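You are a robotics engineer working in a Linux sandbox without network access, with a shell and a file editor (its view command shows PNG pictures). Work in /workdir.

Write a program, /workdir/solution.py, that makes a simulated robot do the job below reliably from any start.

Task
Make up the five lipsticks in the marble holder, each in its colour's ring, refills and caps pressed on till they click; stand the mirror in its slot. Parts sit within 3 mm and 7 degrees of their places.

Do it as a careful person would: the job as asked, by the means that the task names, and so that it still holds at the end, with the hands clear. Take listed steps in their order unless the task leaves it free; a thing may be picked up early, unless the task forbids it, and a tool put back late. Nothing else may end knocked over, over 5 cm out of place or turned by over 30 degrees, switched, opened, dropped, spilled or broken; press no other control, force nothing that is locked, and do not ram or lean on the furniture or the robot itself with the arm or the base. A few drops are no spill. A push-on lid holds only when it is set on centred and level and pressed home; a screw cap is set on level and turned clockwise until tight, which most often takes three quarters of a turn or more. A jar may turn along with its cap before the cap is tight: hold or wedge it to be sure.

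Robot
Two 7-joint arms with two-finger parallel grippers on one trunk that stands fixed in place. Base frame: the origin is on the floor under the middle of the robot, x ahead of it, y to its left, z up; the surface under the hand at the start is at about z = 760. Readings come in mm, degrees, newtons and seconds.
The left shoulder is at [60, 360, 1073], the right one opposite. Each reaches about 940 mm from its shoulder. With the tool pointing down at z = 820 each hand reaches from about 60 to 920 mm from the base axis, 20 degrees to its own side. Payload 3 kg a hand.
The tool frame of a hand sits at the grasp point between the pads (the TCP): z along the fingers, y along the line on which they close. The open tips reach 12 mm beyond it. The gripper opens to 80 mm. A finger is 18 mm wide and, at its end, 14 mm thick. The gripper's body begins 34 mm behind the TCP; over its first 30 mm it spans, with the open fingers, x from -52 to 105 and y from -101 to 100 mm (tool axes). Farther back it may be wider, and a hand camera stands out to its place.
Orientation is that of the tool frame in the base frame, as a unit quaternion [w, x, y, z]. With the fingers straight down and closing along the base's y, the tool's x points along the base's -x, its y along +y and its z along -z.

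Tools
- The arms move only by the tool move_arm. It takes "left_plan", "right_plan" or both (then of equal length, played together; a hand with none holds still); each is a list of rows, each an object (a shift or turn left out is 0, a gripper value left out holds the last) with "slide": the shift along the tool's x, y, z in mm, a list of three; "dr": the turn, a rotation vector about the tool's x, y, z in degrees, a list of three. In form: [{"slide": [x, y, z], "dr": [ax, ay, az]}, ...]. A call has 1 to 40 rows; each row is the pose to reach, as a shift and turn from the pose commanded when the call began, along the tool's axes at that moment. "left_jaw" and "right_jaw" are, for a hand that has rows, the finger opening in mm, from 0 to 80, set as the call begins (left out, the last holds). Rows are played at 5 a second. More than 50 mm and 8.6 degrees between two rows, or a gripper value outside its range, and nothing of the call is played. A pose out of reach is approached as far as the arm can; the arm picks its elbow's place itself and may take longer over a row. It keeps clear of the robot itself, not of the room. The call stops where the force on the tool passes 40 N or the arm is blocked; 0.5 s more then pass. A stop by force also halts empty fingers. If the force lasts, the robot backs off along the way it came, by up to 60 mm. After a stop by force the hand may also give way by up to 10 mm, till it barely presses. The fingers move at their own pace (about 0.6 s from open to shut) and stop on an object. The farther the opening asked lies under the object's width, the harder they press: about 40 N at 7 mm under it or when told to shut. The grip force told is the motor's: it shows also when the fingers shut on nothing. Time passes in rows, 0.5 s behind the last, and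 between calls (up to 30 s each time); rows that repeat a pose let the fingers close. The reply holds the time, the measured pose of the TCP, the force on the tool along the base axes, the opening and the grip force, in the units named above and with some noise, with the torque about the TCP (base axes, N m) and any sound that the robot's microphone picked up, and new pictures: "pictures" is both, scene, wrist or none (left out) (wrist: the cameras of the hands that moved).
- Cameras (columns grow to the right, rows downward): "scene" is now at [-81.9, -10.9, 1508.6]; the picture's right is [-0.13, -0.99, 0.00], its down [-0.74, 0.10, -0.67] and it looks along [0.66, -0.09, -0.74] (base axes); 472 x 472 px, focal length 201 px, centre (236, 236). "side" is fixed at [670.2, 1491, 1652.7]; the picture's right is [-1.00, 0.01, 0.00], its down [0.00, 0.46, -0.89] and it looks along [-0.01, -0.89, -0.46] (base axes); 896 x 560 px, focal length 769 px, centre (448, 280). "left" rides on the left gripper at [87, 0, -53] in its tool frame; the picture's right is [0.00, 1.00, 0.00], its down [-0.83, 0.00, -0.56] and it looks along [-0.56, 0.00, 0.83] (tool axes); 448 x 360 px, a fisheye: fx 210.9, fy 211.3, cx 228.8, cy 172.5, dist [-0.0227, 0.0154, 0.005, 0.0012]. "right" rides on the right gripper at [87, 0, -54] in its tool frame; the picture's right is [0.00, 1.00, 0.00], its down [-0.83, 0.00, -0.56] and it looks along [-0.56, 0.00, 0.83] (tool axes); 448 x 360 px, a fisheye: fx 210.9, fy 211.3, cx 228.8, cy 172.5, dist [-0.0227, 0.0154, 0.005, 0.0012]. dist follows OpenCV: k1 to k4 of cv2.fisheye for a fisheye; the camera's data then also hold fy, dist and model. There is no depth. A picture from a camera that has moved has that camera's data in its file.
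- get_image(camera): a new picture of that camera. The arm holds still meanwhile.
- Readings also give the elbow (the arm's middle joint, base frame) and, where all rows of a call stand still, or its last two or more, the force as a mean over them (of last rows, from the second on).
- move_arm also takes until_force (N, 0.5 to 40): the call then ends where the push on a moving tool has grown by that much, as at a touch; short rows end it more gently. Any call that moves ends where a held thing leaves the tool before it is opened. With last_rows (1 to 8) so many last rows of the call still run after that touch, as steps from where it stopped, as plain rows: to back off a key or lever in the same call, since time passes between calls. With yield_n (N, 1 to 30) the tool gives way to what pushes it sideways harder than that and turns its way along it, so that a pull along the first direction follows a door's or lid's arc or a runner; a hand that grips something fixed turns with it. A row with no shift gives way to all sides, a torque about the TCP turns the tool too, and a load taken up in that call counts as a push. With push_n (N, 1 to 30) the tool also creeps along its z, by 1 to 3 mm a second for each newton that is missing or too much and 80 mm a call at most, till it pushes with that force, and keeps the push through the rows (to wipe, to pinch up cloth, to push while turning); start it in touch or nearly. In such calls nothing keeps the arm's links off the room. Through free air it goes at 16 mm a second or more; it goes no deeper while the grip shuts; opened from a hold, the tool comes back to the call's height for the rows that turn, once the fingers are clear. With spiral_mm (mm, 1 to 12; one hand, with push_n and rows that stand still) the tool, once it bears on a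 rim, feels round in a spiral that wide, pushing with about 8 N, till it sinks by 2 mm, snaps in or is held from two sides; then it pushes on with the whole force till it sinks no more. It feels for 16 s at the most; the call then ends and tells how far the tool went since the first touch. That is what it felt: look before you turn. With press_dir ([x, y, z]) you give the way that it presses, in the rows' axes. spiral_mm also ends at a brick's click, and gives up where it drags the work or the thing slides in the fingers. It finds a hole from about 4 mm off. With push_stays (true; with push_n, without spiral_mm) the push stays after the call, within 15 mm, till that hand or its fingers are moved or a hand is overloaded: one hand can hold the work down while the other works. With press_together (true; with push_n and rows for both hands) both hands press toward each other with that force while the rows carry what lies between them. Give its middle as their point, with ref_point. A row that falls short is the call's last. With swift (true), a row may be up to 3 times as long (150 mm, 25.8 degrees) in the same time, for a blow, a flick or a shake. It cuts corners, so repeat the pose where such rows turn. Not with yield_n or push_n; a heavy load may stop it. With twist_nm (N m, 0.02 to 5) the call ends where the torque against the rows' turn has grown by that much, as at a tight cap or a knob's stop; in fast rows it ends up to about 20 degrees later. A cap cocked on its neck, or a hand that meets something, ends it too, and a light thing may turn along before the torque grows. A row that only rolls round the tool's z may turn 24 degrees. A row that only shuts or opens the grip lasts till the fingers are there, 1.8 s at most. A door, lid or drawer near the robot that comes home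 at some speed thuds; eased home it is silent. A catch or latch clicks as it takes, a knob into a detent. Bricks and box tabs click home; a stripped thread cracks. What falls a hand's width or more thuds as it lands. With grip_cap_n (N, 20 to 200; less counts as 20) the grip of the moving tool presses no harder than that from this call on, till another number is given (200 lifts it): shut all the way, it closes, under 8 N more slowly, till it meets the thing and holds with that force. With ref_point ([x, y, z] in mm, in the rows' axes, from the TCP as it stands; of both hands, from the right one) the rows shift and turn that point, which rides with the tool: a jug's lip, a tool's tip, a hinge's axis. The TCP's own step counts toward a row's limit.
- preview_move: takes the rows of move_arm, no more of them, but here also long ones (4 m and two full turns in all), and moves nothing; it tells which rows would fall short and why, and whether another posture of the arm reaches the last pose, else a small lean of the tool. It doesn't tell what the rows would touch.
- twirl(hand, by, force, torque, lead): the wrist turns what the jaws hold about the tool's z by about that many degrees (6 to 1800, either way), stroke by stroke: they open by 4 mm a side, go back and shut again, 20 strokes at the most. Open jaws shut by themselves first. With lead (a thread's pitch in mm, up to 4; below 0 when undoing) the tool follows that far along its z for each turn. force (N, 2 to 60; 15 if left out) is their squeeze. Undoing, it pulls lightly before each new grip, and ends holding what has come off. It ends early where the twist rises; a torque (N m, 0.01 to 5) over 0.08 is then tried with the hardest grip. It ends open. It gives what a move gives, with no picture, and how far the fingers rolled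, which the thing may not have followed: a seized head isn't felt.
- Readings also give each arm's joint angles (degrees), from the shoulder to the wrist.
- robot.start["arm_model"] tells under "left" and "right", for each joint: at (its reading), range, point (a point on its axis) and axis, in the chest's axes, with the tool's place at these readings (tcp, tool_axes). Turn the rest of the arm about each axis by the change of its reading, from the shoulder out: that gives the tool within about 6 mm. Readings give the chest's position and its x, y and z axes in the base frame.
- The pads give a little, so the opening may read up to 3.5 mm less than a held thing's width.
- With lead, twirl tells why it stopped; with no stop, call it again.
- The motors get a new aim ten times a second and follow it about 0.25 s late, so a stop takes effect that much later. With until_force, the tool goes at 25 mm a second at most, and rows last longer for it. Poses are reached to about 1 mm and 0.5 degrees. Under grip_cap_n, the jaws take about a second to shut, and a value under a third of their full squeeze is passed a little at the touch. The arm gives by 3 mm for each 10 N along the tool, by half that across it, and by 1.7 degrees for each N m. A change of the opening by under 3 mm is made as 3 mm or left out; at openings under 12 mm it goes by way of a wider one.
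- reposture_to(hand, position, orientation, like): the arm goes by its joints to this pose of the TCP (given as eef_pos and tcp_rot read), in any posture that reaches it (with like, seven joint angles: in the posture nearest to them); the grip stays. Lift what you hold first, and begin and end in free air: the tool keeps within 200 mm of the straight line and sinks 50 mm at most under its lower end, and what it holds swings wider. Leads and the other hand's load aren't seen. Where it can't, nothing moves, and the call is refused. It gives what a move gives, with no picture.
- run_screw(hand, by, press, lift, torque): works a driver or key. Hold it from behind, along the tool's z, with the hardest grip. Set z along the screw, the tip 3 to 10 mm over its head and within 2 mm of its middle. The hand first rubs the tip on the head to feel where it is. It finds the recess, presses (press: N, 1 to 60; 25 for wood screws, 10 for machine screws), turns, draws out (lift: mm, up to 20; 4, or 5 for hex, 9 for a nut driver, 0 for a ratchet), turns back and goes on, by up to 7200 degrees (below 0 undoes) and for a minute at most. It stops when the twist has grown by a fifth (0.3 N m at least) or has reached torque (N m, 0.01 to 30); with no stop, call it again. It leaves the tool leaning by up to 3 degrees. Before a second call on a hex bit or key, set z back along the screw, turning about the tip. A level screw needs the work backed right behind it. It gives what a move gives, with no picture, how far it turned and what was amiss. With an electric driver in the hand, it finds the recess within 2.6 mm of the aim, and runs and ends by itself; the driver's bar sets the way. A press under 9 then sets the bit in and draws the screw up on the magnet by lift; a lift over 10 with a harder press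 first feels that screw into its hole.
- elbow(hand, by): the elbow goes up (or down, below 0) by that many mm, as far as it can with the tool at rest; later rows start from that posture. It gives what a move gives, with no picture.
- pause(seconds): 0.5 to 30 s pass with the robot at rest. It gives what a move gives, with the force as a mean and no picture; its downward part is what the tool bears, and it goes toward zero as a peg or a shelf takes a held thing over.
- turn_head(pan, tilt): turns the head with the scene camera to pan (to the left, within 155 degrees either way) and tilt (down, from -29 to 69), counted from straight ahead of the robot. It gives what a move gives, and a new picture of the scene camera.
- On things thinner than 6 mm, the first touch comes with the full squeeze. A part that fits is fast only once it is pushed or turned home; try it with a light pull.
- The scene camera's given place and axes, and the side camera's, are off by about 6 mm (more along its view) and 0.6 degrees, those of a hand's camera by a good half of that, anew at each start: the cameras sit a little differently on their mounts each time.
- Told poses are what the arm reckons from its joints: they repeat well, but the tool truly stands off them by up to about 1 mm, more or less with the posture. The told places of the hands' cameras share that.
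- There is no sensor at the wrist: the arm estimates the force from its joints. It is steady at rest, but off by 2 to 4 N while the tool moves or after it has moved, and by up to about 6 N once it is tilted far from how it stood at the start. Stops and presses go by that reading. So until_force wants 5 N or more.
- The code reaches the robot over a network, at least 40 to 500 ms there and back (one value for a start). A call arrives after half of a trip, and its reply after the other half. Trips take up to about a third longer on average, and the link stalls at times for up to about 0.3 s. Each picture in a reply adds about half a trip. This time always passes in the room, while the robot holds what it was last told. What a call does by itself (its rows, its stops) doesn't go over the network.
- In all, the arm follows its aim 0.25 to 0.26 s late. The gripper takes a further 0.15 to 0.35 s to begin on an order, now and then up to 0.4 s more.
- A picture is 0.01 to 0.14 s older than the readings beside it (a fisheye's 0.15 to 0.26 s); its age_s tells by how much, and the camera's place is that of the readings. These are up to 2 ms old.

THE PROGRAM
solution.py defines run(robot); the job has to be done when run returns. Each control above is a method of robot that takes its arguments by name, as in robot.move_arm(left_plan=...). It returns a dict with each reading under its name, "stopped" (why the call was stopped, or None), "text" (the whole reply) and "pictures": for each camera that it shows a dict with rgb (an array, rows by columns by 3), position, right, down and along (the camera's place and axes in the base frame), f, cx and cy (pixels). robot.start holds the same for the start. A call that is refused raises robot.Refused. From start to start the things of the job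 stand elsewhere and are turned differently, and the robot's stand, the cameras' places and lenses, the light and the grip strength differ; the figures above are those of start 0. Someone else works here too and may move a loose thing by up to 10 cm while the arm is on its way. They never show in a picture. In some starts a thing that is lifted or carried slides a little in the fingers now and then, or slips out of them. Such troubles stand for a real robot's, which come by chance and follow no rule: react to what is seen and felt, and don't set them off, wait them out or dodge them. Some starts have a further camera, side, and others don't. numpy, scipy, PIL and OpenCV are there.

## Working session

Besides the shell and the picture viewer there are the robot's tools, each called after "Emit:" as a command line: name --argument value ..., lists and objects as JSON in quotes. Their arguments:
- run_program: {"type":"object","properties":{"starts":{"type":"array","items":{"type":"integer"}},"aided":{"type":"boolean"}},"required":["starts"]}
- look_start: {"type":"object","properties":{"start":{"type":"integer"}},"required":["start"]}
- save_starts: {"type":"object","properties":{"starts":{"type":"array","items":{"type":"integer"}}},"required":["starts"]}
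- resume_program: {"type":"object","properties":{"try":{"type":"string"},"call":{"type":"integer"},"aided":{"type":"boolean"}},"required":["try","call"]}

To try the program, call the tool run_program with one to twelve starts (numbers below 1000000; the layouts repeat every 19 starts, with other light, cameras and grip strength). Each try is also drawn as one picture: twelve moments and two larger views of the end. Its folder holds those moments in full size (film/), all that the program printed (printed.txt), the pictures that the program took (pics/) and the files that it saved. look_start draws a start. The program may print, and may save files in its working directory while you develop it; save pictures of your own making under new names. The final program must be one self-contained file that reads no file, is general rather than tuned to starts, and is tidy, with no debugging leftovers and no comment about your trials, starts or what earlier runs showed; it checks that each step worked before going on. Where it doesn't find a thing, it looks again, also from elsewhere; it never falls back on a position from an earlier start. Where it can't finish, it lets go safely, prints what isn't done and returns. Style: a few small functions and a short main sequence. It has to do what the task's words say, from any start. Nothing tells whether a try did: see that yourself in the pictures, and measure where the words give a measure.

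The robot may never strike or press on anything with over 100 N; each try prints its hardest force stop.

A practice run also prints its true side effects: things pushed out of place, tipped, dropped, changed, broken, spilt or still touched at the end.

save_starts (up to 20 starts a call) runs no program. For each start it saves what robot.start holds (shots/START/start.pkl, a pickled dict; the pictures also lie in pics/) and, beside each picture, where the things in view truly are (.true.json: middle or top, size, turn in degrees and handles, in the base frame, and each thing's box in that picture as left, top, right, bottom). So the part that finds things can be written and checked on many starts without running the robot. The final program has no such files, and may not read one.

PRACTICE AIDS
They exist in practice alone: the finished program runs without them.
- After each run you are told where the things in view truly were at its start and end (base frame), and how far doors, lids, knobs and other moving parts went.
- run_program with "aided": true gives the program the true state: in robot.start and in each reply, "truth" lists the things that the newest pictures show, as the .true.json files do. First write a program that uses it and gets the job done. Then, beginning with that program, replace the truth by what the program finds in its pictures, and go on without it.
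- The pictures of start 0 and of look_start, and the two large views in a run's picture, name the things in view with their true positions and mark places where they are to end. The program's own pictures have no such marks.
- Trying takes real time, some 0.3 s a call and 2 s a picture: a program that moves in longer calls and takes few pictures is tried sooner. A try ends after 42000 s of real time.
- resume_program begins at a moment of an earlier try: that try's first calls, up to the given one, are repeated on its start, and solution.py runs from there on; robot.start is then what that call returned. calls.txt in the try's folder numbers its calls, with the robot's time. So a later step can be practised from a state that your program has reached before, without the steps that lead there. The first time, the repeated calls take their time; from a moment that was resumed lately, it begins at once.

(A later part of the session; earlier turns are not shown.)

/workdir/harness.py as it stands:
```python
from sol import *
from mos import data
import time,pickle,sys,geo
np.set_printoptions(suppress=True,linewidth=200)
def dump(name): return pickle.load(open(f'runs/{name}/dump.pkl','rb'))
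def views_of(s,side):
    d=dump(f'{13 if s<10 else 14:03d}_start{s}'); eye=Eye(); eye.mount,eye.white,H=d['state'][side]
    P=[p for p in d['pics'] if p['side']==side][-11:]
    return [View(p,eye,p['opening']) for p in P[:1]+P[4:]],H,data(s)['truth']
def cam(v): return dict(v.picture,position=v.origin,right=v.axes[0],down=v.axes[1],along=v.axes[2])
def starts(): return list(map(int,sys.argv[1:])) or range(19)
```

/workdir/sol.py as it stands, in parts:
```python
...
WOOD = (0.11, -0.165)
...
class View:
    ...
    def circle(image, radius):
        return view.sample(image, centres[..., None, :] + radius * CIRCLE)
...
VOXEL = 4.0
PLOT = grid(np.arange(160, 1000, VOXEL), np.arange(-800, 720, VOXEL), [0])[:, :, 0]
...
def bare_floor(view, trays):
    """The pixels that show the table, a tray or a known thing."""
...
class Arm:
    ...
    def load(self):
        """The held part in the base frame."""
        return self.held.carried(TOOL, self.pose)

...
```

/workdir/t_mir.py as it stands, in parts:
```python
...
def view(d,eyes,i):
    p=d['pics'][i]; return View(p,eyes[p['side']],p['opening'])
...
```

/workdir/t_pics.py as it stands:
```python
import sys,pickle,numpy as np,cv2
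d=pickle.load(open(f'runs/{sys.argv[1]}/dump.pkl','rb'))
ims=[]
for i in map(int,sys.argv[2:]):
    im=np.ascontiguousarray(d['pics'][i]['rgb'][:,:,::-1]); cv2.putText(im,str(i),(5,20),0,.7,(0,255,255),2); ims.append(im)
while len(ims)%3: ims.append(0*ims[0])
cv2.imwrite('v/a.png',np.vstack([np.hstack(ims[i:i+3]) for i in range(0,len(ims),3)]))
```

View /workdir/runs/023_start52/film.png

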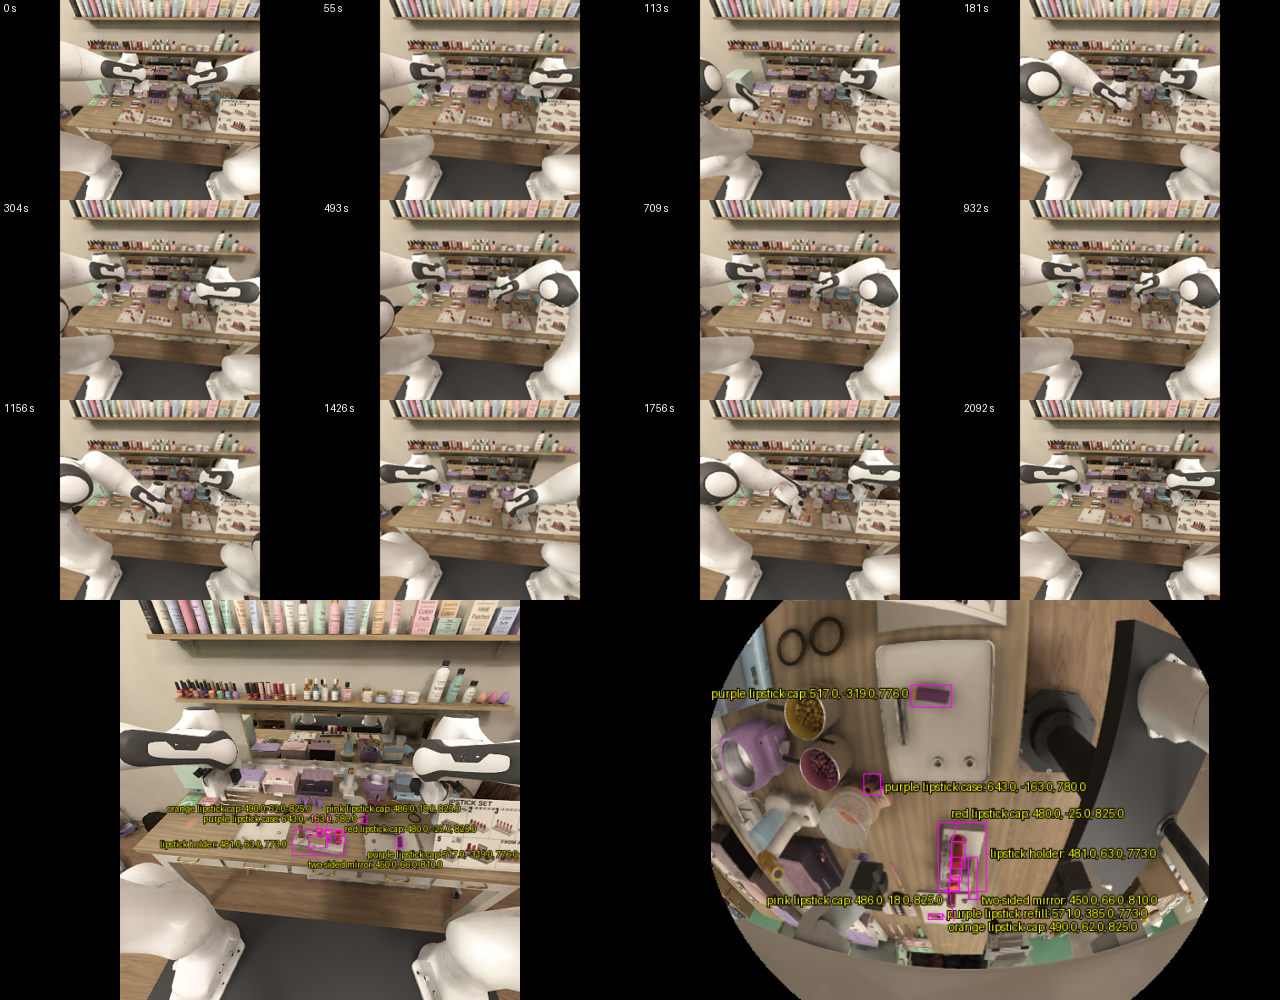

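```bash
cd /workdir && cat t_snap2.py | head -50; python3 t_pics.py 023_start52 48 49 50 51 54 55 56 57 37; cp v/a.png v/b.png; grep -n "^sight purple\|^grasp\|TROUBLE\|^== \|^snapshot" runs/023_start52/log.txt | head -70 | cut -c1-170
```

```text
from t_snap import *
for run,i,c,k in [CASES[j] for j in (0,3,4)]:
    sc=snap(run,i); p=part_of(sc,c,k); a=ARMS[sc.side_of(p.centre)]; t=time.time()
    print(run,p,d2(sc,plan_pushes(sc,a,p)),round(time.time()-t))
    ways = list(heading(bearing(p.axis) + np.array([90, 270, 0, 180, 20, -20, 160, 200])))
    for way,L,m in free_pushes(sc,p,ways):
        o=sc.without(p); e=ease(o,a,m)
        if e>-12: print('  ',way.round(2),L,round(e,1),d2(sc,plan_stroke(sc,a,p,way,L)))
63:== red case in left -0.69 None
64:snapshot 0
70:grasp [170.4    0.06  32.08   0.46   0.     6.06] -0.68 [413.07 477.99 792.08] -9.6 [-0.05  0.01] 34.0
96:== orange case in left -0.74 None
97:snapshot 1
103:grasp [159.85   0.07  32.1    0.25   0.     5.58] -0.71 [483.55 380.66 797.1 ] -20.15 [-0.06  0.02] 33.16
128:== purple case in right -0.72 None
129:snapshot 2
135:sight purple case [ 564.09 -142.02  780.5 ] [0. 0. 1.] moved [0.64 0.58 0.  ] q 0.42 0.23 0.26 0.24
136:grasp [298.79  -0.02  32.04  -0.22   0.     5.19] -0.72 [ 564.2  -142.21  792.04] 118.79 [-0.01  0.02] 32.38
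145:TROUBLE the fingers missed the purple case
197:== purple case in right -0.74 None
198:snapshot 3
202:sight purple case [ 649.68 -113.94  780.5 ] [0. 0. 1.] moved [0.79 0.78 0.  ] q 0.64 0.19 0.62 0.34
203:grasp [246.94   0.72  32.15   0.05  -0.     5.42] -0.72 [ 649.7  -113.89  792.15] 66.94 [-0.28 -0.66] 32.85
211:TROUBLE the fingers met something
262:== brown case in left -0.75 None
263:snapshot 4
269:grasp [83.18 -0.14 32.06 -0.33  0.    5.01] -0.73 [570.94 257.41 797.06] -96.82 [-0.02 -0.14] 32.01
297:== purple case in right -0.94 None
298:snapshot 5
304:sight purple case [ 649.93 -113.97  780.5 ] [0. 0. 1.] moved [0.94 0.6  0.  ] q 0.62 0.51 0.63 0.57
305:grasp [165.51  -5.28  32.8    0.06   0.     5.2 ] -0.95 [ 649.99 -113.99  792.8 ] -14.49 [ 5.11 -1.32] 32.4
309:TROUBLE the right hand fell short
362:== purple case in right -1.32 None
363:snapshot 6
368:sight purple case [ 646.25 -115.53  786.33] [ 0.3  -0.    0.95] moved [-2.72 -0.36  5.83] q 0.62 0.0 0.42 0.0
369:grasp [353.04  22.05  34.57  -0.    -0.     4.27] -1.52 [ 650.48 -115.59  799.74] 173.36 [ 4.42 -2.36] 30.53
376:TROUBLE the fingers met something
430:== purple case in right -1.0 None
431:snapshot 7
437:sight purple case [ 650.45 -122.54  780.5 ] [0. 0. 1.] moved [-0.09  1.26  0.  ] q 0.63 0.3 0.64 0.44
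438:grasp [251.02  -2.6   32.45   0.28   0.     4.4 ] -0.98 [ 650.54 -122.28  792.45] 71.02 [0.84 2.46] 30.8
443:TROUBLE the right hand fell short
495:== purple case in right -1.25 None
496:snapshot 8
501:sight purple case [ 647.88 -124.36  780.5 ] [0. 0. 1.] moved [0.46 0.86 0.  ] q 0.62 0.47 0.65 0.55
502:grasp [172.91 -10.66  33.5   -0.29  -0.     4.19] -1.26 [ 647.59 -124.32  793.5 ] -7.09 [10.58 -1.32] 30.38
506:TROUBLE the right hand fell short
559:== purple case in right -1.31 None
560:snapshot 9
566:sight purple case [ 638.46 -136.73  783.09] [ 0.24 -0.04  0.97] moved [-3.22  0.84  2.59] q 0.62 0.0 0.42 0.03
567:grasp [355.8   23.43  34.62  -0.3   -0.     5.93] -1.32 [ 642.13 -137.34  796.71] 175.24 [9.48 0.53] 33.85
574:TROUBLE the fingers met something
626:== pink case in right -3.75 None
627:snapshot 10
633:grasp [114.7  -22.91  35.89   0.08  -0.     5.06] -4.09 [ 576.96 -381.82  800.89] -65.3 [  9.57 -20.81] 32.12
694:== purple case moved right -2.71 None
695:snapshot 11
700:sight purple case [ 640.13 -152.34  780.5 ] [0. 0. 1.] moved [-0.16  1.11  0.  ] q 0.54 0.0 0.67 0.0
701:grasp [28.58 27.12 26.2   7.23 16.21  3.22] -2.74 [ 633.79 -155.8   786.2 ] -167.64 [23.82 12.97] 32.73
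709:TROUBLE the fingers met something
760:== purple case moved right -5.95 None
761:snapshot 12
765:sight purple case [ 640.75 -151.77  780.5 ] [0. 0. 1.] moved [-0.07  1.61  0.  ] q 0.55 0.0 0.73 0.02
766:grasp [30.45 27.96 29.74  9.03 17.24  4.2 ] -5.82 [ 632.96 -156.34  789.74] -166.79 [24.1  14.17] 34.85
774:TROUBLE the fingers met something
824:== purple case in right -1.25 None
825:snapshot 13
830:sight purple case [ 640.41 -152.03  780.5 ] [0. 0. 1.] moved [-0.95  1.04  0.  ] q 0.62 0.01 0.62 0.07
831:grasp [349.05   8.94  33.39  -0.11  -0.     4.77] -1.23 [ 640.52 -152.05  793.39] 169.05 [ 8.78 -1.7 ] 31.53
835:TROUBLE the right hand fell short
838:== pink refill in left -0.71 None
839:snapshot 14
848:grasp [169.14  -0.28  30.07   0.38   0.     5.34] -0.71 [550.86 462.92 795.07] -10.86 [ 0.28 -0.05] 27.08
878:== orange refill passed right -1.51 None
879:snapshot 15
886:grasp [ 89.32 -89.54   7.86  -7.8   -0.     5.94] -1.37 [ 459.11 -228.39  781.  ] 131.61 [0.81 0.11] 28.29
929:== brown refill passed left -1.35 None
930:snapshot 16
```

View /workdir/v/b.png

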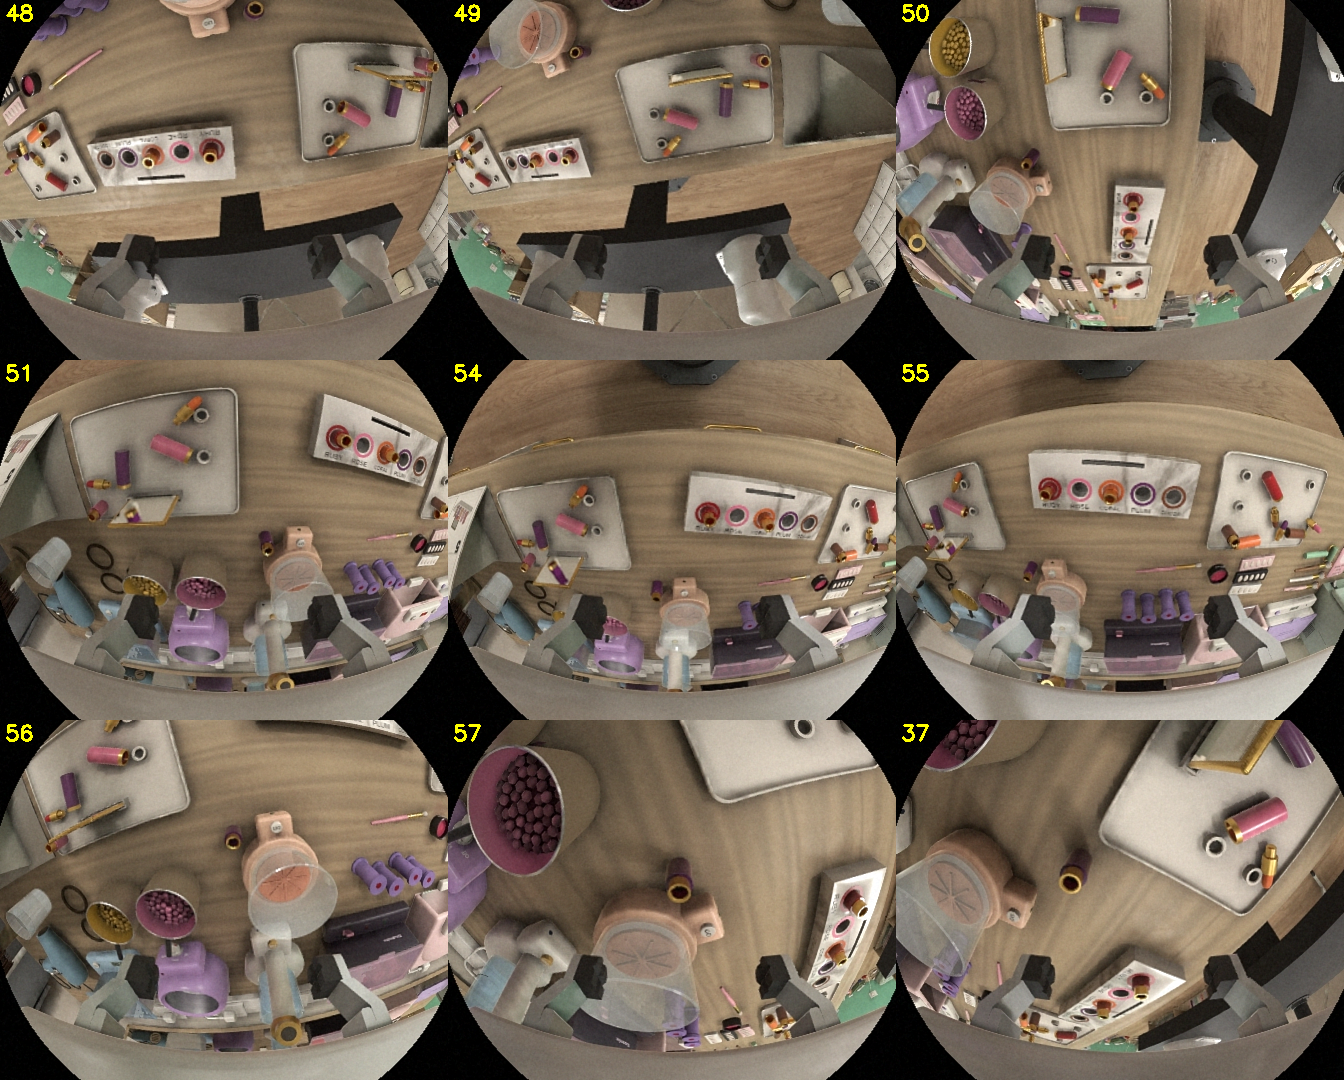

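```bash
cd /workdir && cat t_snap.py | head -30; cat > t_hm.py <<'E'
import sys,pickle,numpy as np,cv2
from sol import *
def hm(h,parts=(),Z=3):
    sub=h[40:190,40:340].astype(np.float32)
    im=cv2.applyColorMap(np.clip(sub*255/160,0,255).astype(np.uint8),cv2.COLORMAP_TURBO); im[sub<=0]=255
    im=cv2.resize(im,None,fx=Z,fy=Z,interpolation=cv2.INTER_NEAREST)
    for p in parts:
        i,j=((p['centre'][:2]-PLOT[40,40,:2])/VOXEL+.5)*Z; cv2.circle(im,(int(j),int(i)),7,(0,0,0),1)
    return np.ascontiguousarray(im[::-1,::-1])
if __name__=='__main__':
    ims=[]
    for a in sys.argv[1:]:
        run,i=a.split(':'); s=pickle.load(open(f'runs/{run}/dump.pkl','rb'))['state']['scenes'][int(i)]
        ims.append(hm(s['heights'],s['parts']))
    cv2.imwrite('v/a.png',np.vstack(ims))
E
python3 t_hm.py 023_start52:0 023_start52:3 023_start50:16; grep -n "^sight\|^grasp\|TROUBLE\|^== \|^snapshot" runs/023_start50/log.txt | grep -B6 -A8 "TROUBLE\|pushed" | cut -c1-170
```

```text
from t_stuck import *
def snap(run,i):
    d=dump(run)['state']['scenes'][i]; sc=Scene(); vars(sc).update(d); sc.parts=[Part(**p) for p in d['parts']]
    sc.heights=d['heights'].astype(float); sc.clutter=gaps_around(TABLE+np.where(sc.heights>150,285,sc.heights)); return sc
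def part_of(sc,colour,kind): return sc.identify(kind)[colour]
def snaps(run,text):
    L=open(f'runs/{run}/log.txt').read().split('\n')
    return [int(L[k+1].split()[1]) for k,l in enumerate(L) if l.startswith('== '+text)]
def d2(sc,g):
    if g.position is None: return 'none'
    o=sc.without(g.part); P,A=g.position[None],g.axes[None]
    t='%s %s %.1f (lean %.0f yaw %.0f f%.1f b%.0f w%.0f cramp %.0f post %.1f'%(g.use,g.part,g.score,np.degrees(np.arccos(-g.axes[2,2])),yaw_and_lean(g.axes)[0],finger_room(o,P,A,np.array([g.opening]))[0],body_room(sc,g.arm,P,A)[0],g.opening,g.arm.cramp(P,A)[0],posture_score(sc,g.arm,g.part,P,A)[0])
    if g.stroke is not None: t+=' %s%.0f'%('slide' if abs(unit(g.stroke)@g.part.axis)>.5 else 'roll',np.linalg.norm(g.stroke))
    else: t+=' skew%.0f'%np.degrees(np.arcsin(abs(g.axes[:,1]@g.part.axis)))
    return t+')'
CASES=[('022_start51',17,'pink','refill'),('022_start49',snaps('022_start49','purple cap')[0],'purple','cap'),('022_start42',snaps('022_start42','purple cap')[0],'purple','cap'),
       ('020_start29',snaps('020_start29','orange refill')[0],'orange','refill'),('022_start51',14,'brown','refill'),('022_start35',snaps('022_start35','orange refill')[1],'orange','refill')]
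if __name__=='__main__':
    ims=[]
    for run,i,c,k in CASES:
        sc=snap(run,i); p=part_of(sc,c,k); ims.append(draw(sc,p,f'{run} {p}',1.6))
        print(run,p,p.centre.round(1),p.axis.round(2),d2(sc,plan_grasp(sc,ARMS[sc.side_of(p.centre)],p,'moved')))
    geo.save(ims,'v/a.png',3)
418:sight orange refill [ 499.99 -367.79  773.2 ] [0.05 1.   0.  ] moved [ 0.44 -1.48  0.  ] q 0.83 0.93 0.83 0.88
419:grasp [278.87  88.46  18.43  10.7   -9.5    4.41] -1.88 [ 501.4  -372.44  783.77] -83.43 [-8.94 -1.08] 28.22
438:== orange refill passed right -2.01 None
439:snapshot 10
443:sight orange refill [ 524.43 -360.52  773.2 ] [ 0.9  -0.44  0.  ] moved [ 1.37 -1.71 -0.33] q 0.83 0.89 0.85 0.87
444:grasp [ 88.87 -90.83   7.8   -7.95  -0.     3.39] -1.63 [ 510.82 -353.75  781.15] -25.87 [ 0.26 -1.38] 23.18
490:== pink refill pushed left -1.65 [-2.23 95.07  0.  ]
491:snapshot 11
496:sight pink refill [669.42 342.51 768.2 ] [0.38 0.93 0.  ] moved [-0.44  1.    0.  ] q 0.81 0.94 0.84 0.89
497:grasp [ -0.06   0.37 273.59   1.51   5.09   0.15  -8.56] -1.65 [680.89 305.86 781.65] -86.41 [-0.37 -0.06] 8.56
524:== pink refill moved left -0.66 None
525:snapshot 12
530:sight pink refill [670.78 429.76 768.2 ] [0.54 0.84 0.  ] moved [-0.41  0.65  0.  ] q 0.81 0.94 0.81 0.85
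531:grasp [266.19  91.73  17.71   9.81  -2.67   4.95] -0.5 [667.39 425.66 777.99] -119.8 [ 4.14 -0.59] 27.14
547:== pink refill passed left -1.37 None
--
662:sight brown cap [552.59 256.4  776.  ] [-0.41 -0.91  0.  ] moved [0.52 0.7  0.  ] q 0.5 0.93 0.79 0.85
663:grasp [ 89.64 -90.41  10.45  -9.75   0.     6.02] -0.26 [559.42 271.48 785.75] -114.14 [-0.5  -0.22] 34.0
707:== orange cap passed left -3.5 None
708:snapshot 16
715:sight orange cap [675.03 184.46 771.  ] [-0.35 -0.94  0.  ] moved [0.31 0.95 0.  ] q 0.67 0.98 0.77 0.82
716:grasp [102.58 -88.68   1.12  -8.02  -0.     1.95] -3.2 [682.36 209.34 778.83] -110.14 [12.26 -3.11] 25.9
724:TROUBLE the fingers met something
768:== pink cap moved right -0.25 None
769:snapshot 17
774:sight pink cap [ 517.99 -305.72  776.  ] [-0.99  0.1   0.  ] moved [ 1.14 -0.32  0.  ] q 0.6 0.96 0.59 0.75
775:grasp [270.13  90.14  13.79   9.87  -1.11   6.  ] -0.25 [ 531.13 -307.02  785.87] -4.65 [-0.15 -0.11] 34.07
791:== pink cap passed right -0.41 None
792:snapshot 18
799:sight pink cap [ 514.5  -364.56  776.  ] [-0.82  0.58  0.  ] moved [-0.16 -0.4   0.37] q 0.6 0.96 0.56 0.73
800:grasp [ 89.73 -89.93   9.83  -9.74  -0.     6.01] -0.36 [ 528.5  -374.49  785.74] 144.84 [0.21 0.18] 34.0
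--
850:sight orange cap [674.28 183.74 771.  ] [-0.34 -0.94  0.  ] moved [-0.64  0.39  0.  ] q 0.66 0.98 0.7 0.77
851:grasp [ 98.89 -90.88  18.02 -10.6  -91.5    3.88] -1.05 [675.76 192.74 781.47] -18.21 [ 8.07 -3.83] 80.01
867:== orange cap passed left -0.25 None
868:snapshot 20
872:sight orange cap [546.77 301.3  776.  ] [ 0.38 -0.92  0.  ] moved [-1.47 -1.44  0.13] q 0.66 0.98 0.71 0.83
873:grasp [ 89.64 -90.41  10.45  -9.75   0.     6.02] -0.24 [540.5  316.62 785.75] -67.53 [-0.18 -0.51] 34.0
923:== purple cap pushed right -5.03 [-44.14  -2.82   0.  ]
924:snapshot 21
929:sight purple cap [ 652.54 -403.74  776.  ] [-0.07  1.    0.  ] moved [ 0.7 -0.2  0. ] q 0.51 0.87 0.46 0.63
930:grasp [ -0.46  -7.75 279.41   3.54   2.23   0.85  82.63] -5.03 [ 626.19 -413.87  786.27] -80.59 [ 7.75 -0.46] 80.0
954:== purple cap moved right -0.84 None
955:snapshot 22
959:sight purple cap [ 611.24 -407.2   776.  ] [-0.1   0.99  0.  ] moved [0.9  0.52 0.  ] q 0.49 0.82 0.6 0.7
960:grasp [262.48  88.06  28.9    9.79  -0.83   4.44] -0.81 [ 609.77 -405.44  785.71] -83.34 [ 7.68 -1.16] 30.92
976:== purple cap passed right -0.41 None
977:snapshot 23
981:sight purple cap [ 476.64 -244.25  776.  ] [0.99 0.1  0.  ] moved [-82.76   6.79  -8.63] q 0.49 0.0 0.0 0.0
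982:TROUBLE the purple cap isn't where it was
1022:== purple cap passed right -2.76 None
1023:snapshot 24
1028:sight purple cap [ 546.95 -309.06  776.  ] [-0.98  0.21  0.  ] moved [0.64 0.1  0.  ] q 0.6 0.76 0.63 0.69
1029:grasp [ 97.29 -88.08   1.79 -10.23  -0.     5.35] -2.53 [ 571.86 -313.12  786.15] 167.91 [ 0.34 -7.53] 32.71
1069:== mirror
1070:snapshot 25
```

View /workdir/v/a.png

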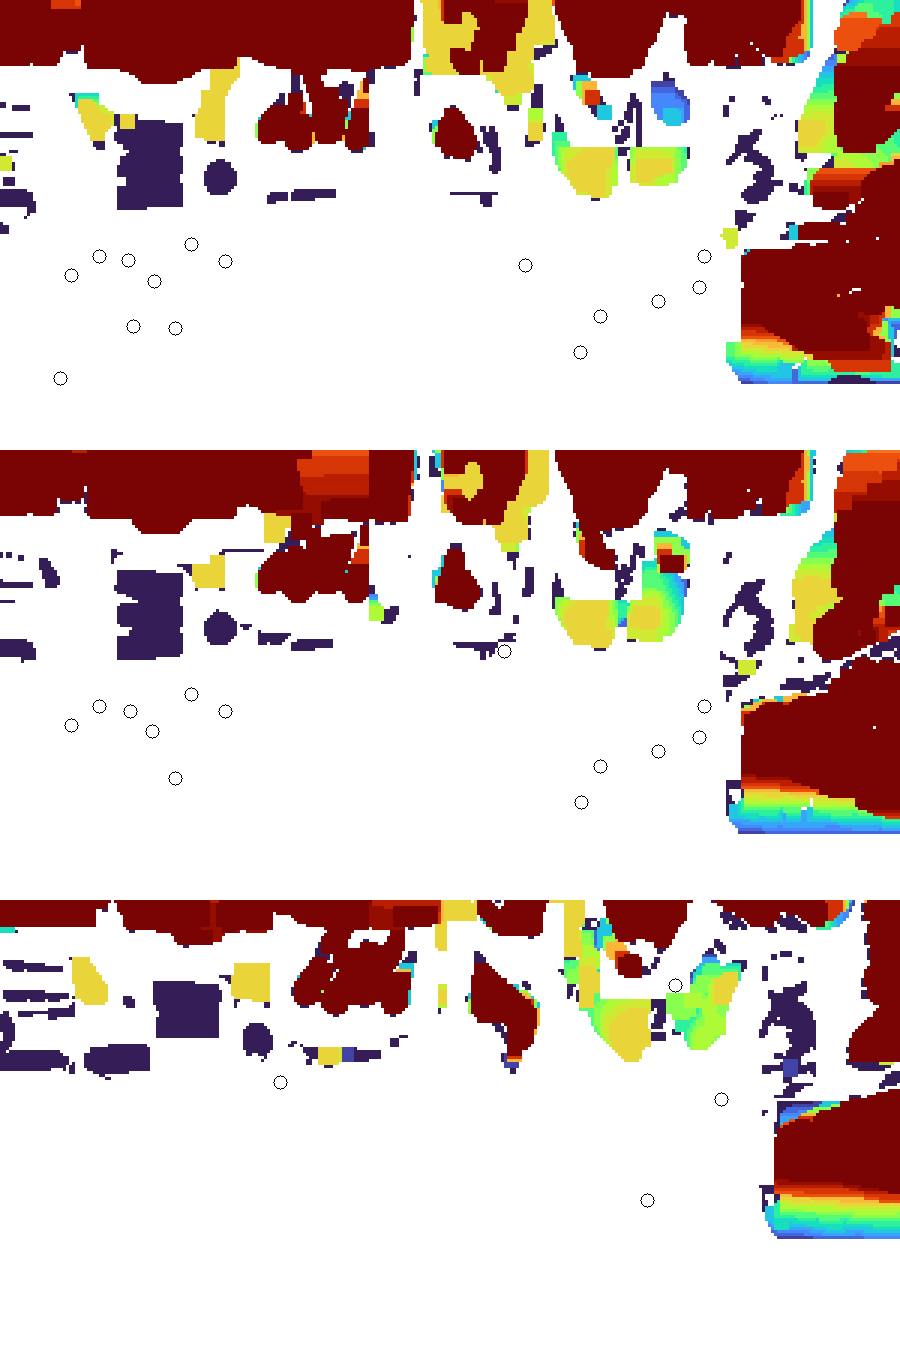

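View /workdir/runs/023_start50/film.png

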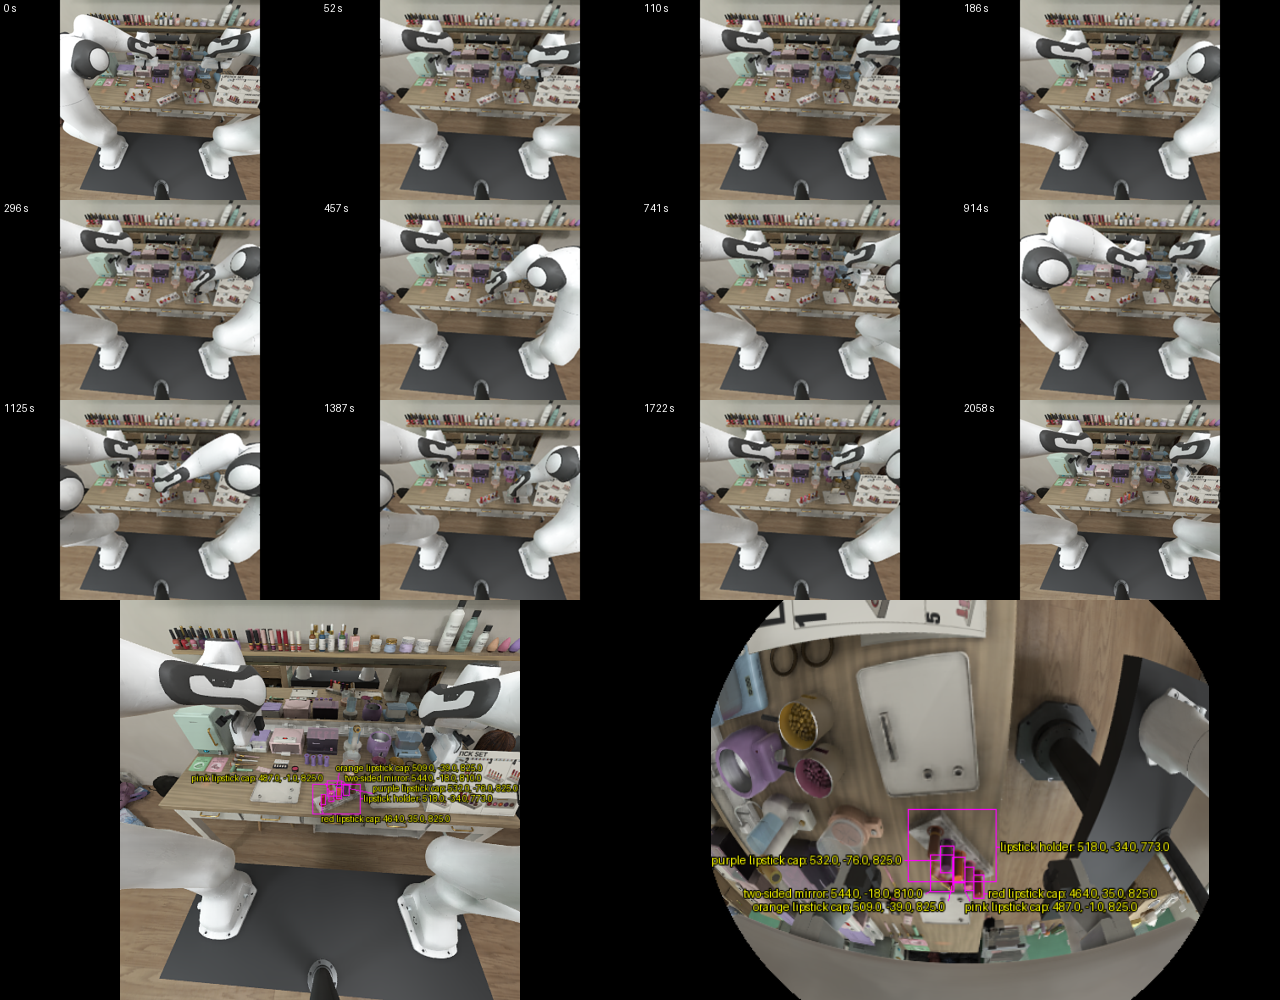

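```bash
cd /workdir && sed -n 484,530p runs/023_start50/log.txt | cut -c1-170; sed -n 707,725p runs/023_start50/log.txt | cut -c1-170;  sed -n 845,853p runs/023_start50/log.txt | cut -c1-170
```

```text
seated orange refill True
  #340  t847.8 l 14 [492.9, -49.7, 919.8] F [-0.3, 0.4, 0.2] w 79.8 0.0 q [ 79  24 -37 116  20  46  62] pic82 {'left_jaw': 80.0}
holder [518.22 -34.29 301.39] [-0.48 -0.29 -0.05] 0.86
  option pink refill passed -15.21
  option pink refill moved -7.97
  option pink refill pushed -1.65
== pink refill pushed left -1.65 [-2.23 95.07  0.  ]
snapshot 11
  #341  t862.6 l 12 [681.7, 304.9, 920.1] F [0.6, -0.3, 1.5] w 79.8 0.0 q [ 39  29 -37 109  22  50 -16] 
  #342  t864.0 l 3 [681.8, 304.6, 900.3] F [0.7, -0.7, 1.2] w 79.8 0.1 q [ 38  30 -36 110  24  47 -16] pic83 {'left_jaw': 80.0}
  #343  t867.0 l 11 [681.1, 305.2, 899.8] F [1.2, -0.5, 0.2] w 79.8 0.1 q [ 25  27 -21 110  13  46 -90] 
  #344  t868.5 l 3 [682.0, 305.0, 875.0] F [0.9, -1.2, 0.8] w 79.8 0.0 q [ 24  30 -20 110  14  43 -91] pic84 {'left_jaw': 80.0}
sight pink refill [669.42 342.51 768.2 ] [0.38 0.93 0.  ] moved [-0.44  1.    0.  ] q 0.81 0.94 0.84 0.89
grasp [ -0.06   0.37 273.59   1.51   5.09   0.15  -8.56] -1.65 [680.89 305.86 781.65] -86.41 [-0.37 -0.06] 8.56
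  #345 preview_move tNone  every row is in reach
  #346  t871.0 l 3 [680.6, 305.2, 853.6] F [0.9, -1.6, 2.0] w 9.5 0.1 q [ 23  32 -19 110  16  41 -92] {'left_jaw': 8.56040095765662}
  #347  t873.8 l 10 [680.5, 306.1, 804.2] F [0.2, -0.5, 1.8] w 9.5 0.1 q [ 23  37 -18 110  19  36 -94] {'until_force': 7}
  #348  t876.5 l 10 [681.8, 306.5, 782.6] F [-0.8, -0.3, 4.7] w 9.2 0.0 q [ 22  40 -17 109  20  34 -94] {'until_force': 7}
  #349  t885.0 l 39 [678.5, 400.7, 782.5] F [1.1, -2.7, 3.7] w 9.5 0.1 q [  14   40  -18  110   21   34 -104] {'until_force': 7}
  #350  t886.0 l 1 [678.7, 399.2, 782.5] F [1.1, -0.1, 4.2] w 9.2 0.0 q [  14   40  -18  110   21   34 -104] 
  #351  t888.1 l 7 [679.0, 397.9, 919.1] F [2.6, 0.1, 0.7] w 9.5 0.1 q [ 17  24 -22 111  13  47 -98] 
  #352  t889.7 l 2 [679.4, 397.4, 979.4] F [1.0, -0.9, 0.8] w 80.0 0.1 q [ 19  20 -25 108  10  54 -97] {'left_jaw': 80.0}
  #353  t893.2 l 14 [566.3, 95.1, 991.9] F [0.7, 0.1, 1.1] w 80.0 0.2 q [  30    9   -3  119    0   52 -152] pic85 
  #354  t895.7 l 8 [567.7, 274.9, 1051.4] F [0.8, -0.7, 1.4] w 80.0 0.0 q [  20   -4  -10  127   -1   58 -170] pic86 
  #355  t899.2 l 13 [526.7, 214.6, 1012.5] F [0.8, 0.1, 1.9] w 80.0 0.1 q [ 20  -6  -2 134   0  51 -82] pic87 
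  #356  t902.8 l 14 [576.5, 194.0, 991.7] F [-0.8, -0.4, 1.3] w 80.0 0.0 q [ 19   5  -1 125   0  50   8] pic88 
  #357  t905.3 l 8 [575.1, 375.1, 1081.9] F [0.8, -0.7, 1.6] w 80.0 0.1 q [  9  -6 -10 124  -1  62 -10] pic89 
  #358  t907.5 l 7 [466.4, 274.0, 1053.0] F [0.2, -0.4, 1.2] w 80.0 0.1 q [ 19 -22  -7 144  -3  58   4] pic90 
  #359  t910.0 l 8 [467.2, 94.1, 992.2] F [0.6, -0.2, 0.6] w 80.0 0.0 q [ 28  -4   6 136   1  48  23] pic91 
  #360  t912.3 l 7 [506.1, -55.2, 1002.8] F [0.9, -0.5, 1.1] w 80.0 0.0 q [ 33  14  10 110  -3  55  35] pic92 
  #361  t913.5 l 2 [505.6, -55.2, 1040.0] F [0.8, -2.2, -0.5] w 80.0 0.0 q [ 33  12  11 108  -2  60  35] 
  #362  t916.5 l 11 [496.4, 300.6, 1080.2] F [1.6, -1.0, 1.0] w 80.0 0.0 q [ 18 -19 -10 137  -4  62 -80] 
tray [563.75 289.53  -0.  ] 0.79
mirror [403.93 495.98  86.27] 0.15
    orange cap [674.72 183.51 771.  ] [-0.34 -0.94  0.  ] 0.67 [ 0.63 -0.47]
    red cap [503.9  336.25 776.  ] [0.71 0.7  0.  ] 0.65 [1.08 0.08]
    brown cap [552.07 255.7  776.  ] [-0.39 -0.92  0.  ] 0.5 [ 0.37 -0.18]
    pink refill [671.19 429.11 768.2 ] [0.52 0.85 0.  ] 0.81 [0.55 0.21]
  option pink refill passed -6.47
  option pink refill moved -0.66
== pink refill moved left -0.66 None
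snapshot 12
  #363  t928.5 l 8 [665.8, 426.8, 920.7] F [0.4, -0.7, 1.5] w 80.0 0.2 q [ 11  22 -18 113   9  47 -50] 
  #364  t929.9 l 3 [666.3, 425.1, 899.9] F [0.4, -0.6, 1.8] w 80.0 0.0 q [ 11  24 -18 114  10  43 -51] pic93 {'left_jaw': 80.0}
  #365  t932.7 l 10 [666.1, 425.9, 899.7] F [0.9, -0.5, 0.8] w 80.0 0.1 q [  -4   22   -2  117    4   38 -127] 
  #366  t934.0 l 3 [666.0, 425.2, 875.5] F [0.8, -0.7, 0.7] w 80.0 0.1 q [  -2   25   -4  117    5   36 -128] pic94 {'left_jaw': 80.0}
sight pink refill [670.78 429.76 768.2 ] [0.54 0.84 0.  ] moved [-0.41  0.65  0.  ] q 0.81 0.94 0.81 0.85
== orange cap passed left -3.5 None
snapshot 16
  #499  t1250.2 r 11 [496.3, -368.8, 1078.6] F [-0.6, 0.1, -1.2] w 80.0 0.1 q [ 51 -29 -48 137 -23  66 -72] 
  #500 reposture_to t1252.6 r 0 [496.1, -367.8, 1119.9] F [0.3, 1.0, -0.5] w 80.0 0.1 q [  0 -21  -1 134   0  68 -90] {'hand': 'right', 'position': [np.float64(496.0), np
  #501  t1255.1 l 9 [675.2, 211.9, 919.5] F [-0.2, 0.0, 0.8] w 38.5 0.1 q [ 12  25   2 108  -1  48 -15] 
  #502  t1256.4 l 3 [675.9, 210.5, 900.2] F [-0.4, -0.6, 1.4] w 80.0 0.0 q [ 12  26   2 108  -2  45 -15] pic116 {'left_jaw': 80.0}
  #503  t1259.5 l 11 [675.4, 210.8, 900.3] F [0.7, -0.2, 0.3] w 80.0 0.1 q [ -2  24  15 119 -14  25 -86] 
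  #504  t1260.8 l 3 [674.9, 211.4, 875.2] F [-0.4, 0.4, 0.9] w 80.0 0.1 q [ -2  27  15 119 -15  24 -86] pic117 {'left_jaw': 80.0}
sight orange cap [675.03 184.46 771.  ] [-0.35 -0.94  0.  ] moved [0.31 0.95 0.  ] q 0.67 0.98 0.77 0.82
grasp [102.58 -88.68   1.12  -8.02  -0.     1.95] -3.2 [682.36 209.34 778.83] -110.14 [12.26 -3.11] 25.9
  #505 preview_move tNone  every row is in reach
  #506  t1264.2 l 4 [678.1, 210.0, 849.8] F [-0.3, 0.5, 1.1] w 26.0 0.1 q [ -1  30  14 117 -16  21 -85] {'left_jaw': 25.900540778192372}
  #507  t1267.0 l 10 [677.8, 210.2, 800.5] F [0.2, 0.0, 1.9] w 26.0 0.0 q [  1  36  11 116 -19  16 -83] {'until_force': 7}
  #508  t1269.7 l 9 [682.8, 210.1, 784.3] F [-0.2, -0.8, 3.7] w 26.2 0.1 q [  2  39  10 114 -19  15 -82] {'until_force': 7} stopped in row 9 (left hand): touch's line, as
  #509  t1271.3 l 3 [682.0, 209.8, 784.0] F [-0.1, -0.7, 3.8] w 26.2 0.5 q [  2  39  10 114 -20  15 -82] {'until_force': 7} stopped in row 3 (left hand): touch's line, as
  #510  t1272.4 l 1 [679.6, 210.5, 791.1] F [0.0, -0.7, 1.2] w 26.0 0.0 q [  2  38  10 115 -19  16 -83] 
  #511  t1274.5 l 7 [678.5, 211.0, 920.1] F [1.1, -1.8, 1.1] w 26.0 0.0 q [ -4  22  18 118 -13  29 -88] 
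TROUBLE the fingers met something
  #512  t1275.4 l 1 [678.5, 210.9, 920.2] F [0.9, -1.8, 1.1] w 26.0 0.0 q [ -4  22  18 118 -13  29 -88] 
snapshot 19
  #597  t1511.4 l 3 [493.4, -49.7, 1020.3] F [0.6, -0.6, 0.1] w 79.5 0.1 q [ 42  11   2 112   0  57  75] 
  #598  t1515.9 l 19 [673.1, 193.2, 1020.5] F [-0.2, -0.4, 0.7] w 79.5 0.1 q [ 13  18   3 103  -1  60 -82] pic145 {'left_jaw': 80.0}
  #599  t1519.2 l 11 [673.8, 193.4, 1019.6] F [1.1, 0.0, 0.6] w 79.5 0.0 q [ 23  14  -8 109   3  49  -5] 
  #600  t1521.3 l 7 [673.1, 193.5, 875.4] F [0.1, -0.3, 1.8] w 79.5 0.0 q [ 21  27  -6 114   6  32  -7] pic146 {'left_jaw': 80.0}
sight orange cap [674.28 183.74 771.  ] [-0.34 -0.94  0.  ] moved [-0.64  0.39  0.  ] q 0.66 0.98 0.7 0.77
grasp [ 98.89 -90.88  18.02 -10.6  -91.5    3.88] -1.05 [675.76 192.74 781.47] -18.21 [ 8.07 -3.83] 80.01
  #601 preview_move tNone  every row is in reach
  #602  t1525.0 l 3 [672.9, 194.5, 853.2] F [-0.2, -0.5, 2.6] w 79.5 0.1 q [ 19  29  -4 115   8  27  -9] {'left_jaw': 80.0}
```

```bash
cd /workdir && python3 t_pics.py 023_start50 83 84 88 93 116 117 145 146 87
```

```text
(no output)
```

View /workdir/v/a.png

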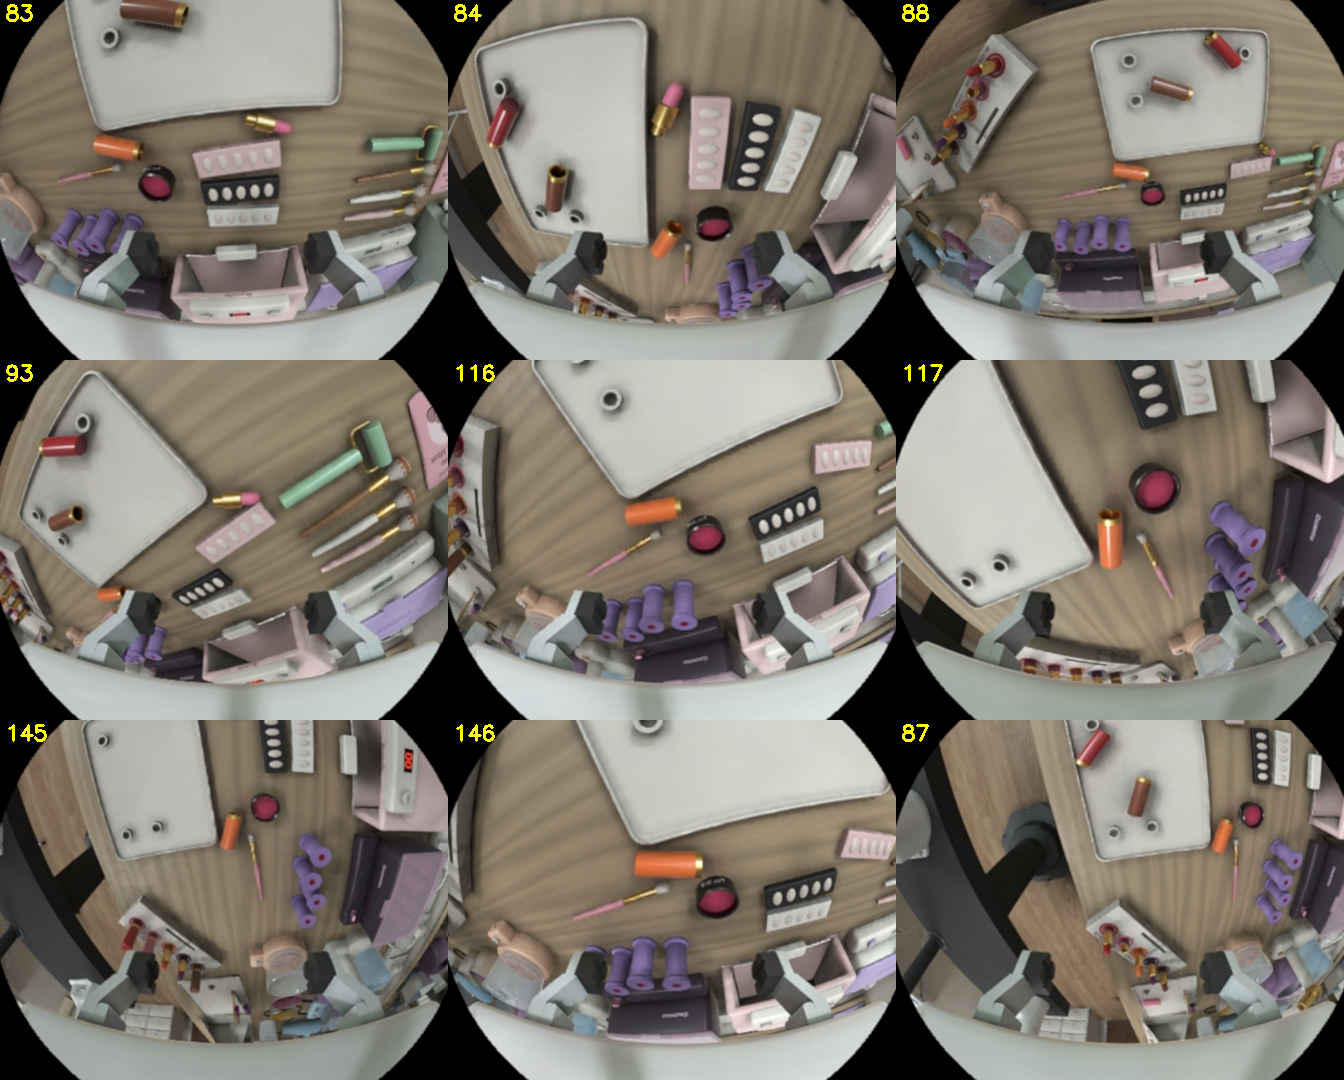

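```bash
cd /workdir && cat t_map3.py | head -60; cat t_stuck.py | head -40; ls -la data | head -5; du -sh runs data
```

```text
from harness import *
def one(s):
    sc=pickle.load(open(f'data/scene{s}.pkl','rb')); M=[]
    for side,k in(('right',-1),('left',1)):
        V,H,T=views_of(s,side); sc.hide_fixtures(V)
        m=k*(PLOT[0,:,1]-sc.middle[1])>0; cells=PLOT[:,m]
        M.append(np.clip(128+110*mosaic(V,'light',at_level(cells,763)),0,255)); sc.map_clutter(V,k)
    sc.clutter=sc.clutter.astype(np.float32); pickle.dump(sc,open(f'data/scene{s}.pkl','wb'))
    M=np.hstack(M)
    i0=int((sc.holder[0]-150-160)/4); j0=max(int((sc.holder[1]-600+800)/4),0); box=np.s_[i0:i0+115,j0:j0+290]
    im=cv2.cvtColor(M.astype(np.uint8),cv2.COLOR_GRAY2BGR); h=sc.heights
    im[h>0]=(0.3*im+0.7*cv2.applyColorMap((np.clip(h/150,0,1)*255).astype(np.uint8),cv2.COLORMAP_TURBO))[h>0]
    im=cv2.resize(im[box][::-1,::-1],(640,254)); cv2.putText(im,str(s),(3,245),0,.6,(0,0,255),2); return im[...,::-1]
import multiprocessing as mp
with mp.Pool(2) as P: geo.save(P.map(one,starts(),1)[:18],'v/a.png',3)
# collects the parts that have no fair grasp, each with its scene
from t_plan import *
def one(s):
    sc=load(s); out=[]
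    for kind in PROFILES:
        while sc.due(kind):
            P=[p for c,p in sc.identify(kind).items() if c in sc.due(kind)]; best=None
            for use in('taken','moved'):
                for p in P:
                    g=plan_grasp(sc,ARMS[sc.side_of(p.centre)],p,use if use=='moved' else 'in' if p.axis[2]>.9 else 'passed')
                    if best is None or g.score>best.score: best=g
                    if best.score>FAIR: break
                if best.score>FAIR: break
            p=best.part
            if best.score<FAIR: out.append((s,sc.parts.index(p),copy.deepcopy(sc.parts),list(sc.placed),best.score))
            sc.parts.remove(p); sc.placed.append((kind,p.colour))
    return out
def stuck():
    for s,i,parts,placed,score in pickle.load(open('data/stuck.pkl','rb')):
        sc=load(s); sc.parts,sc.placed=parts,placed
        yield s,sc,parts[i],score
def draw(sc,p,title,k=1.0,R=150):
    cells=at_height(p.centre,0)+grid(np.arange(R,-R,-1/k),np.arange(R,-R,-1/k),[0])[:,:,0]
    idx=np.round((cells[...,:2]-PLOT[0,0,:2])/VOXEL).astype(int); h=sc.heights[idx[...,0].clip(0,PLOT.shape[0]-1),idx[...,1].clip(0,PLOT.shape[1]-1)]
    im=np.full(cells.shape,235,np.uint8); m=h>0
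    im[m]=cv2.applyColorMap((np.clip(h/120,0,1)*255).astype(np.uint8),cv2.COLORMAP_TURBO)[...,::-1][m]
    for t in sc.trays.values(): im[abs(depth_in(t,cells)-2)<2]=90
    for pose,half,corner,top in sc.blocks(): im[depth_in(pose,cells,half,corner)>0]=(150,150,150) if top<800 else 0
    for pose,half,corner,top in sc.blocks():
        if top>800: im[depth_in(pose,cells,half,corner)>0]=0
    for q in sc.parts: im[q.gap(at_level(cells,q.centre[2]))<0]=(255,0,255) if q is p else (0,110,0)
    cv2.putText(im,title,(3,14),0,.45,(0,0,0),1); return im
if __name__=='__main__':
    import multiprocessing as mp
    with mp.Pool(2) as P: out=sum(P.map(one,range(19),1),[])
    pickle.dump(out,open('data/stuck.pkl','wb'))
    geo.save([draw(sc,p,f'{n}: s{s} {p} {q:.0f}',0.8) for n,(s,sc,p,q) in enumerate(stuck())],'v/a.png',8)
total 446644
drwxr-xr-x  2 agent agent     4096 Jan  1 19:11 .
drwxr-xr-x 13 agent agent     4096 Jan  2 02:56 ..
-rw-r--r--  1 agent agent  9692442 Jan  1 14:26 0.pkl
-rw-r--r--  1 agent agent  9692442 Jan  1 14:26 1.pkl
5.7G	runs
437M	data
```

```bash
cd /workdir && cat > t_mask.py <<'E'
from t_mir import *
run=sys.argv[1]; d,eyes=load(run); sc=d['state']['scenes'][0]; ims=[]
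for i in map(int,sys.argv[2:]):
    v=view(d,eyes,i); im=np.ascontiguousarray(v.picture['rgb'][:,:,::-1])
    c=cv2.GaussianBlur(v.chroma,(0,0),1)-WOOD
    dev=np.clip(128+np.dstack([c[...,1]*700,v.light*100,c[...,0]*700]),0,255).astype(np.uint8)
    m=bare_floor(v,sc['trays'].values()); o=im.copy(); o[m>0]=(o[m>0]*.4+[0,140,0]).astype(np.uint8)
    ims.append(np.hstack([im,dev,o]))
cv2.imwrite('v/a.png',np.vstack(ims))
E
python3 t_mask.py 023_start52 50 51 54
```

```text
(no output)
```

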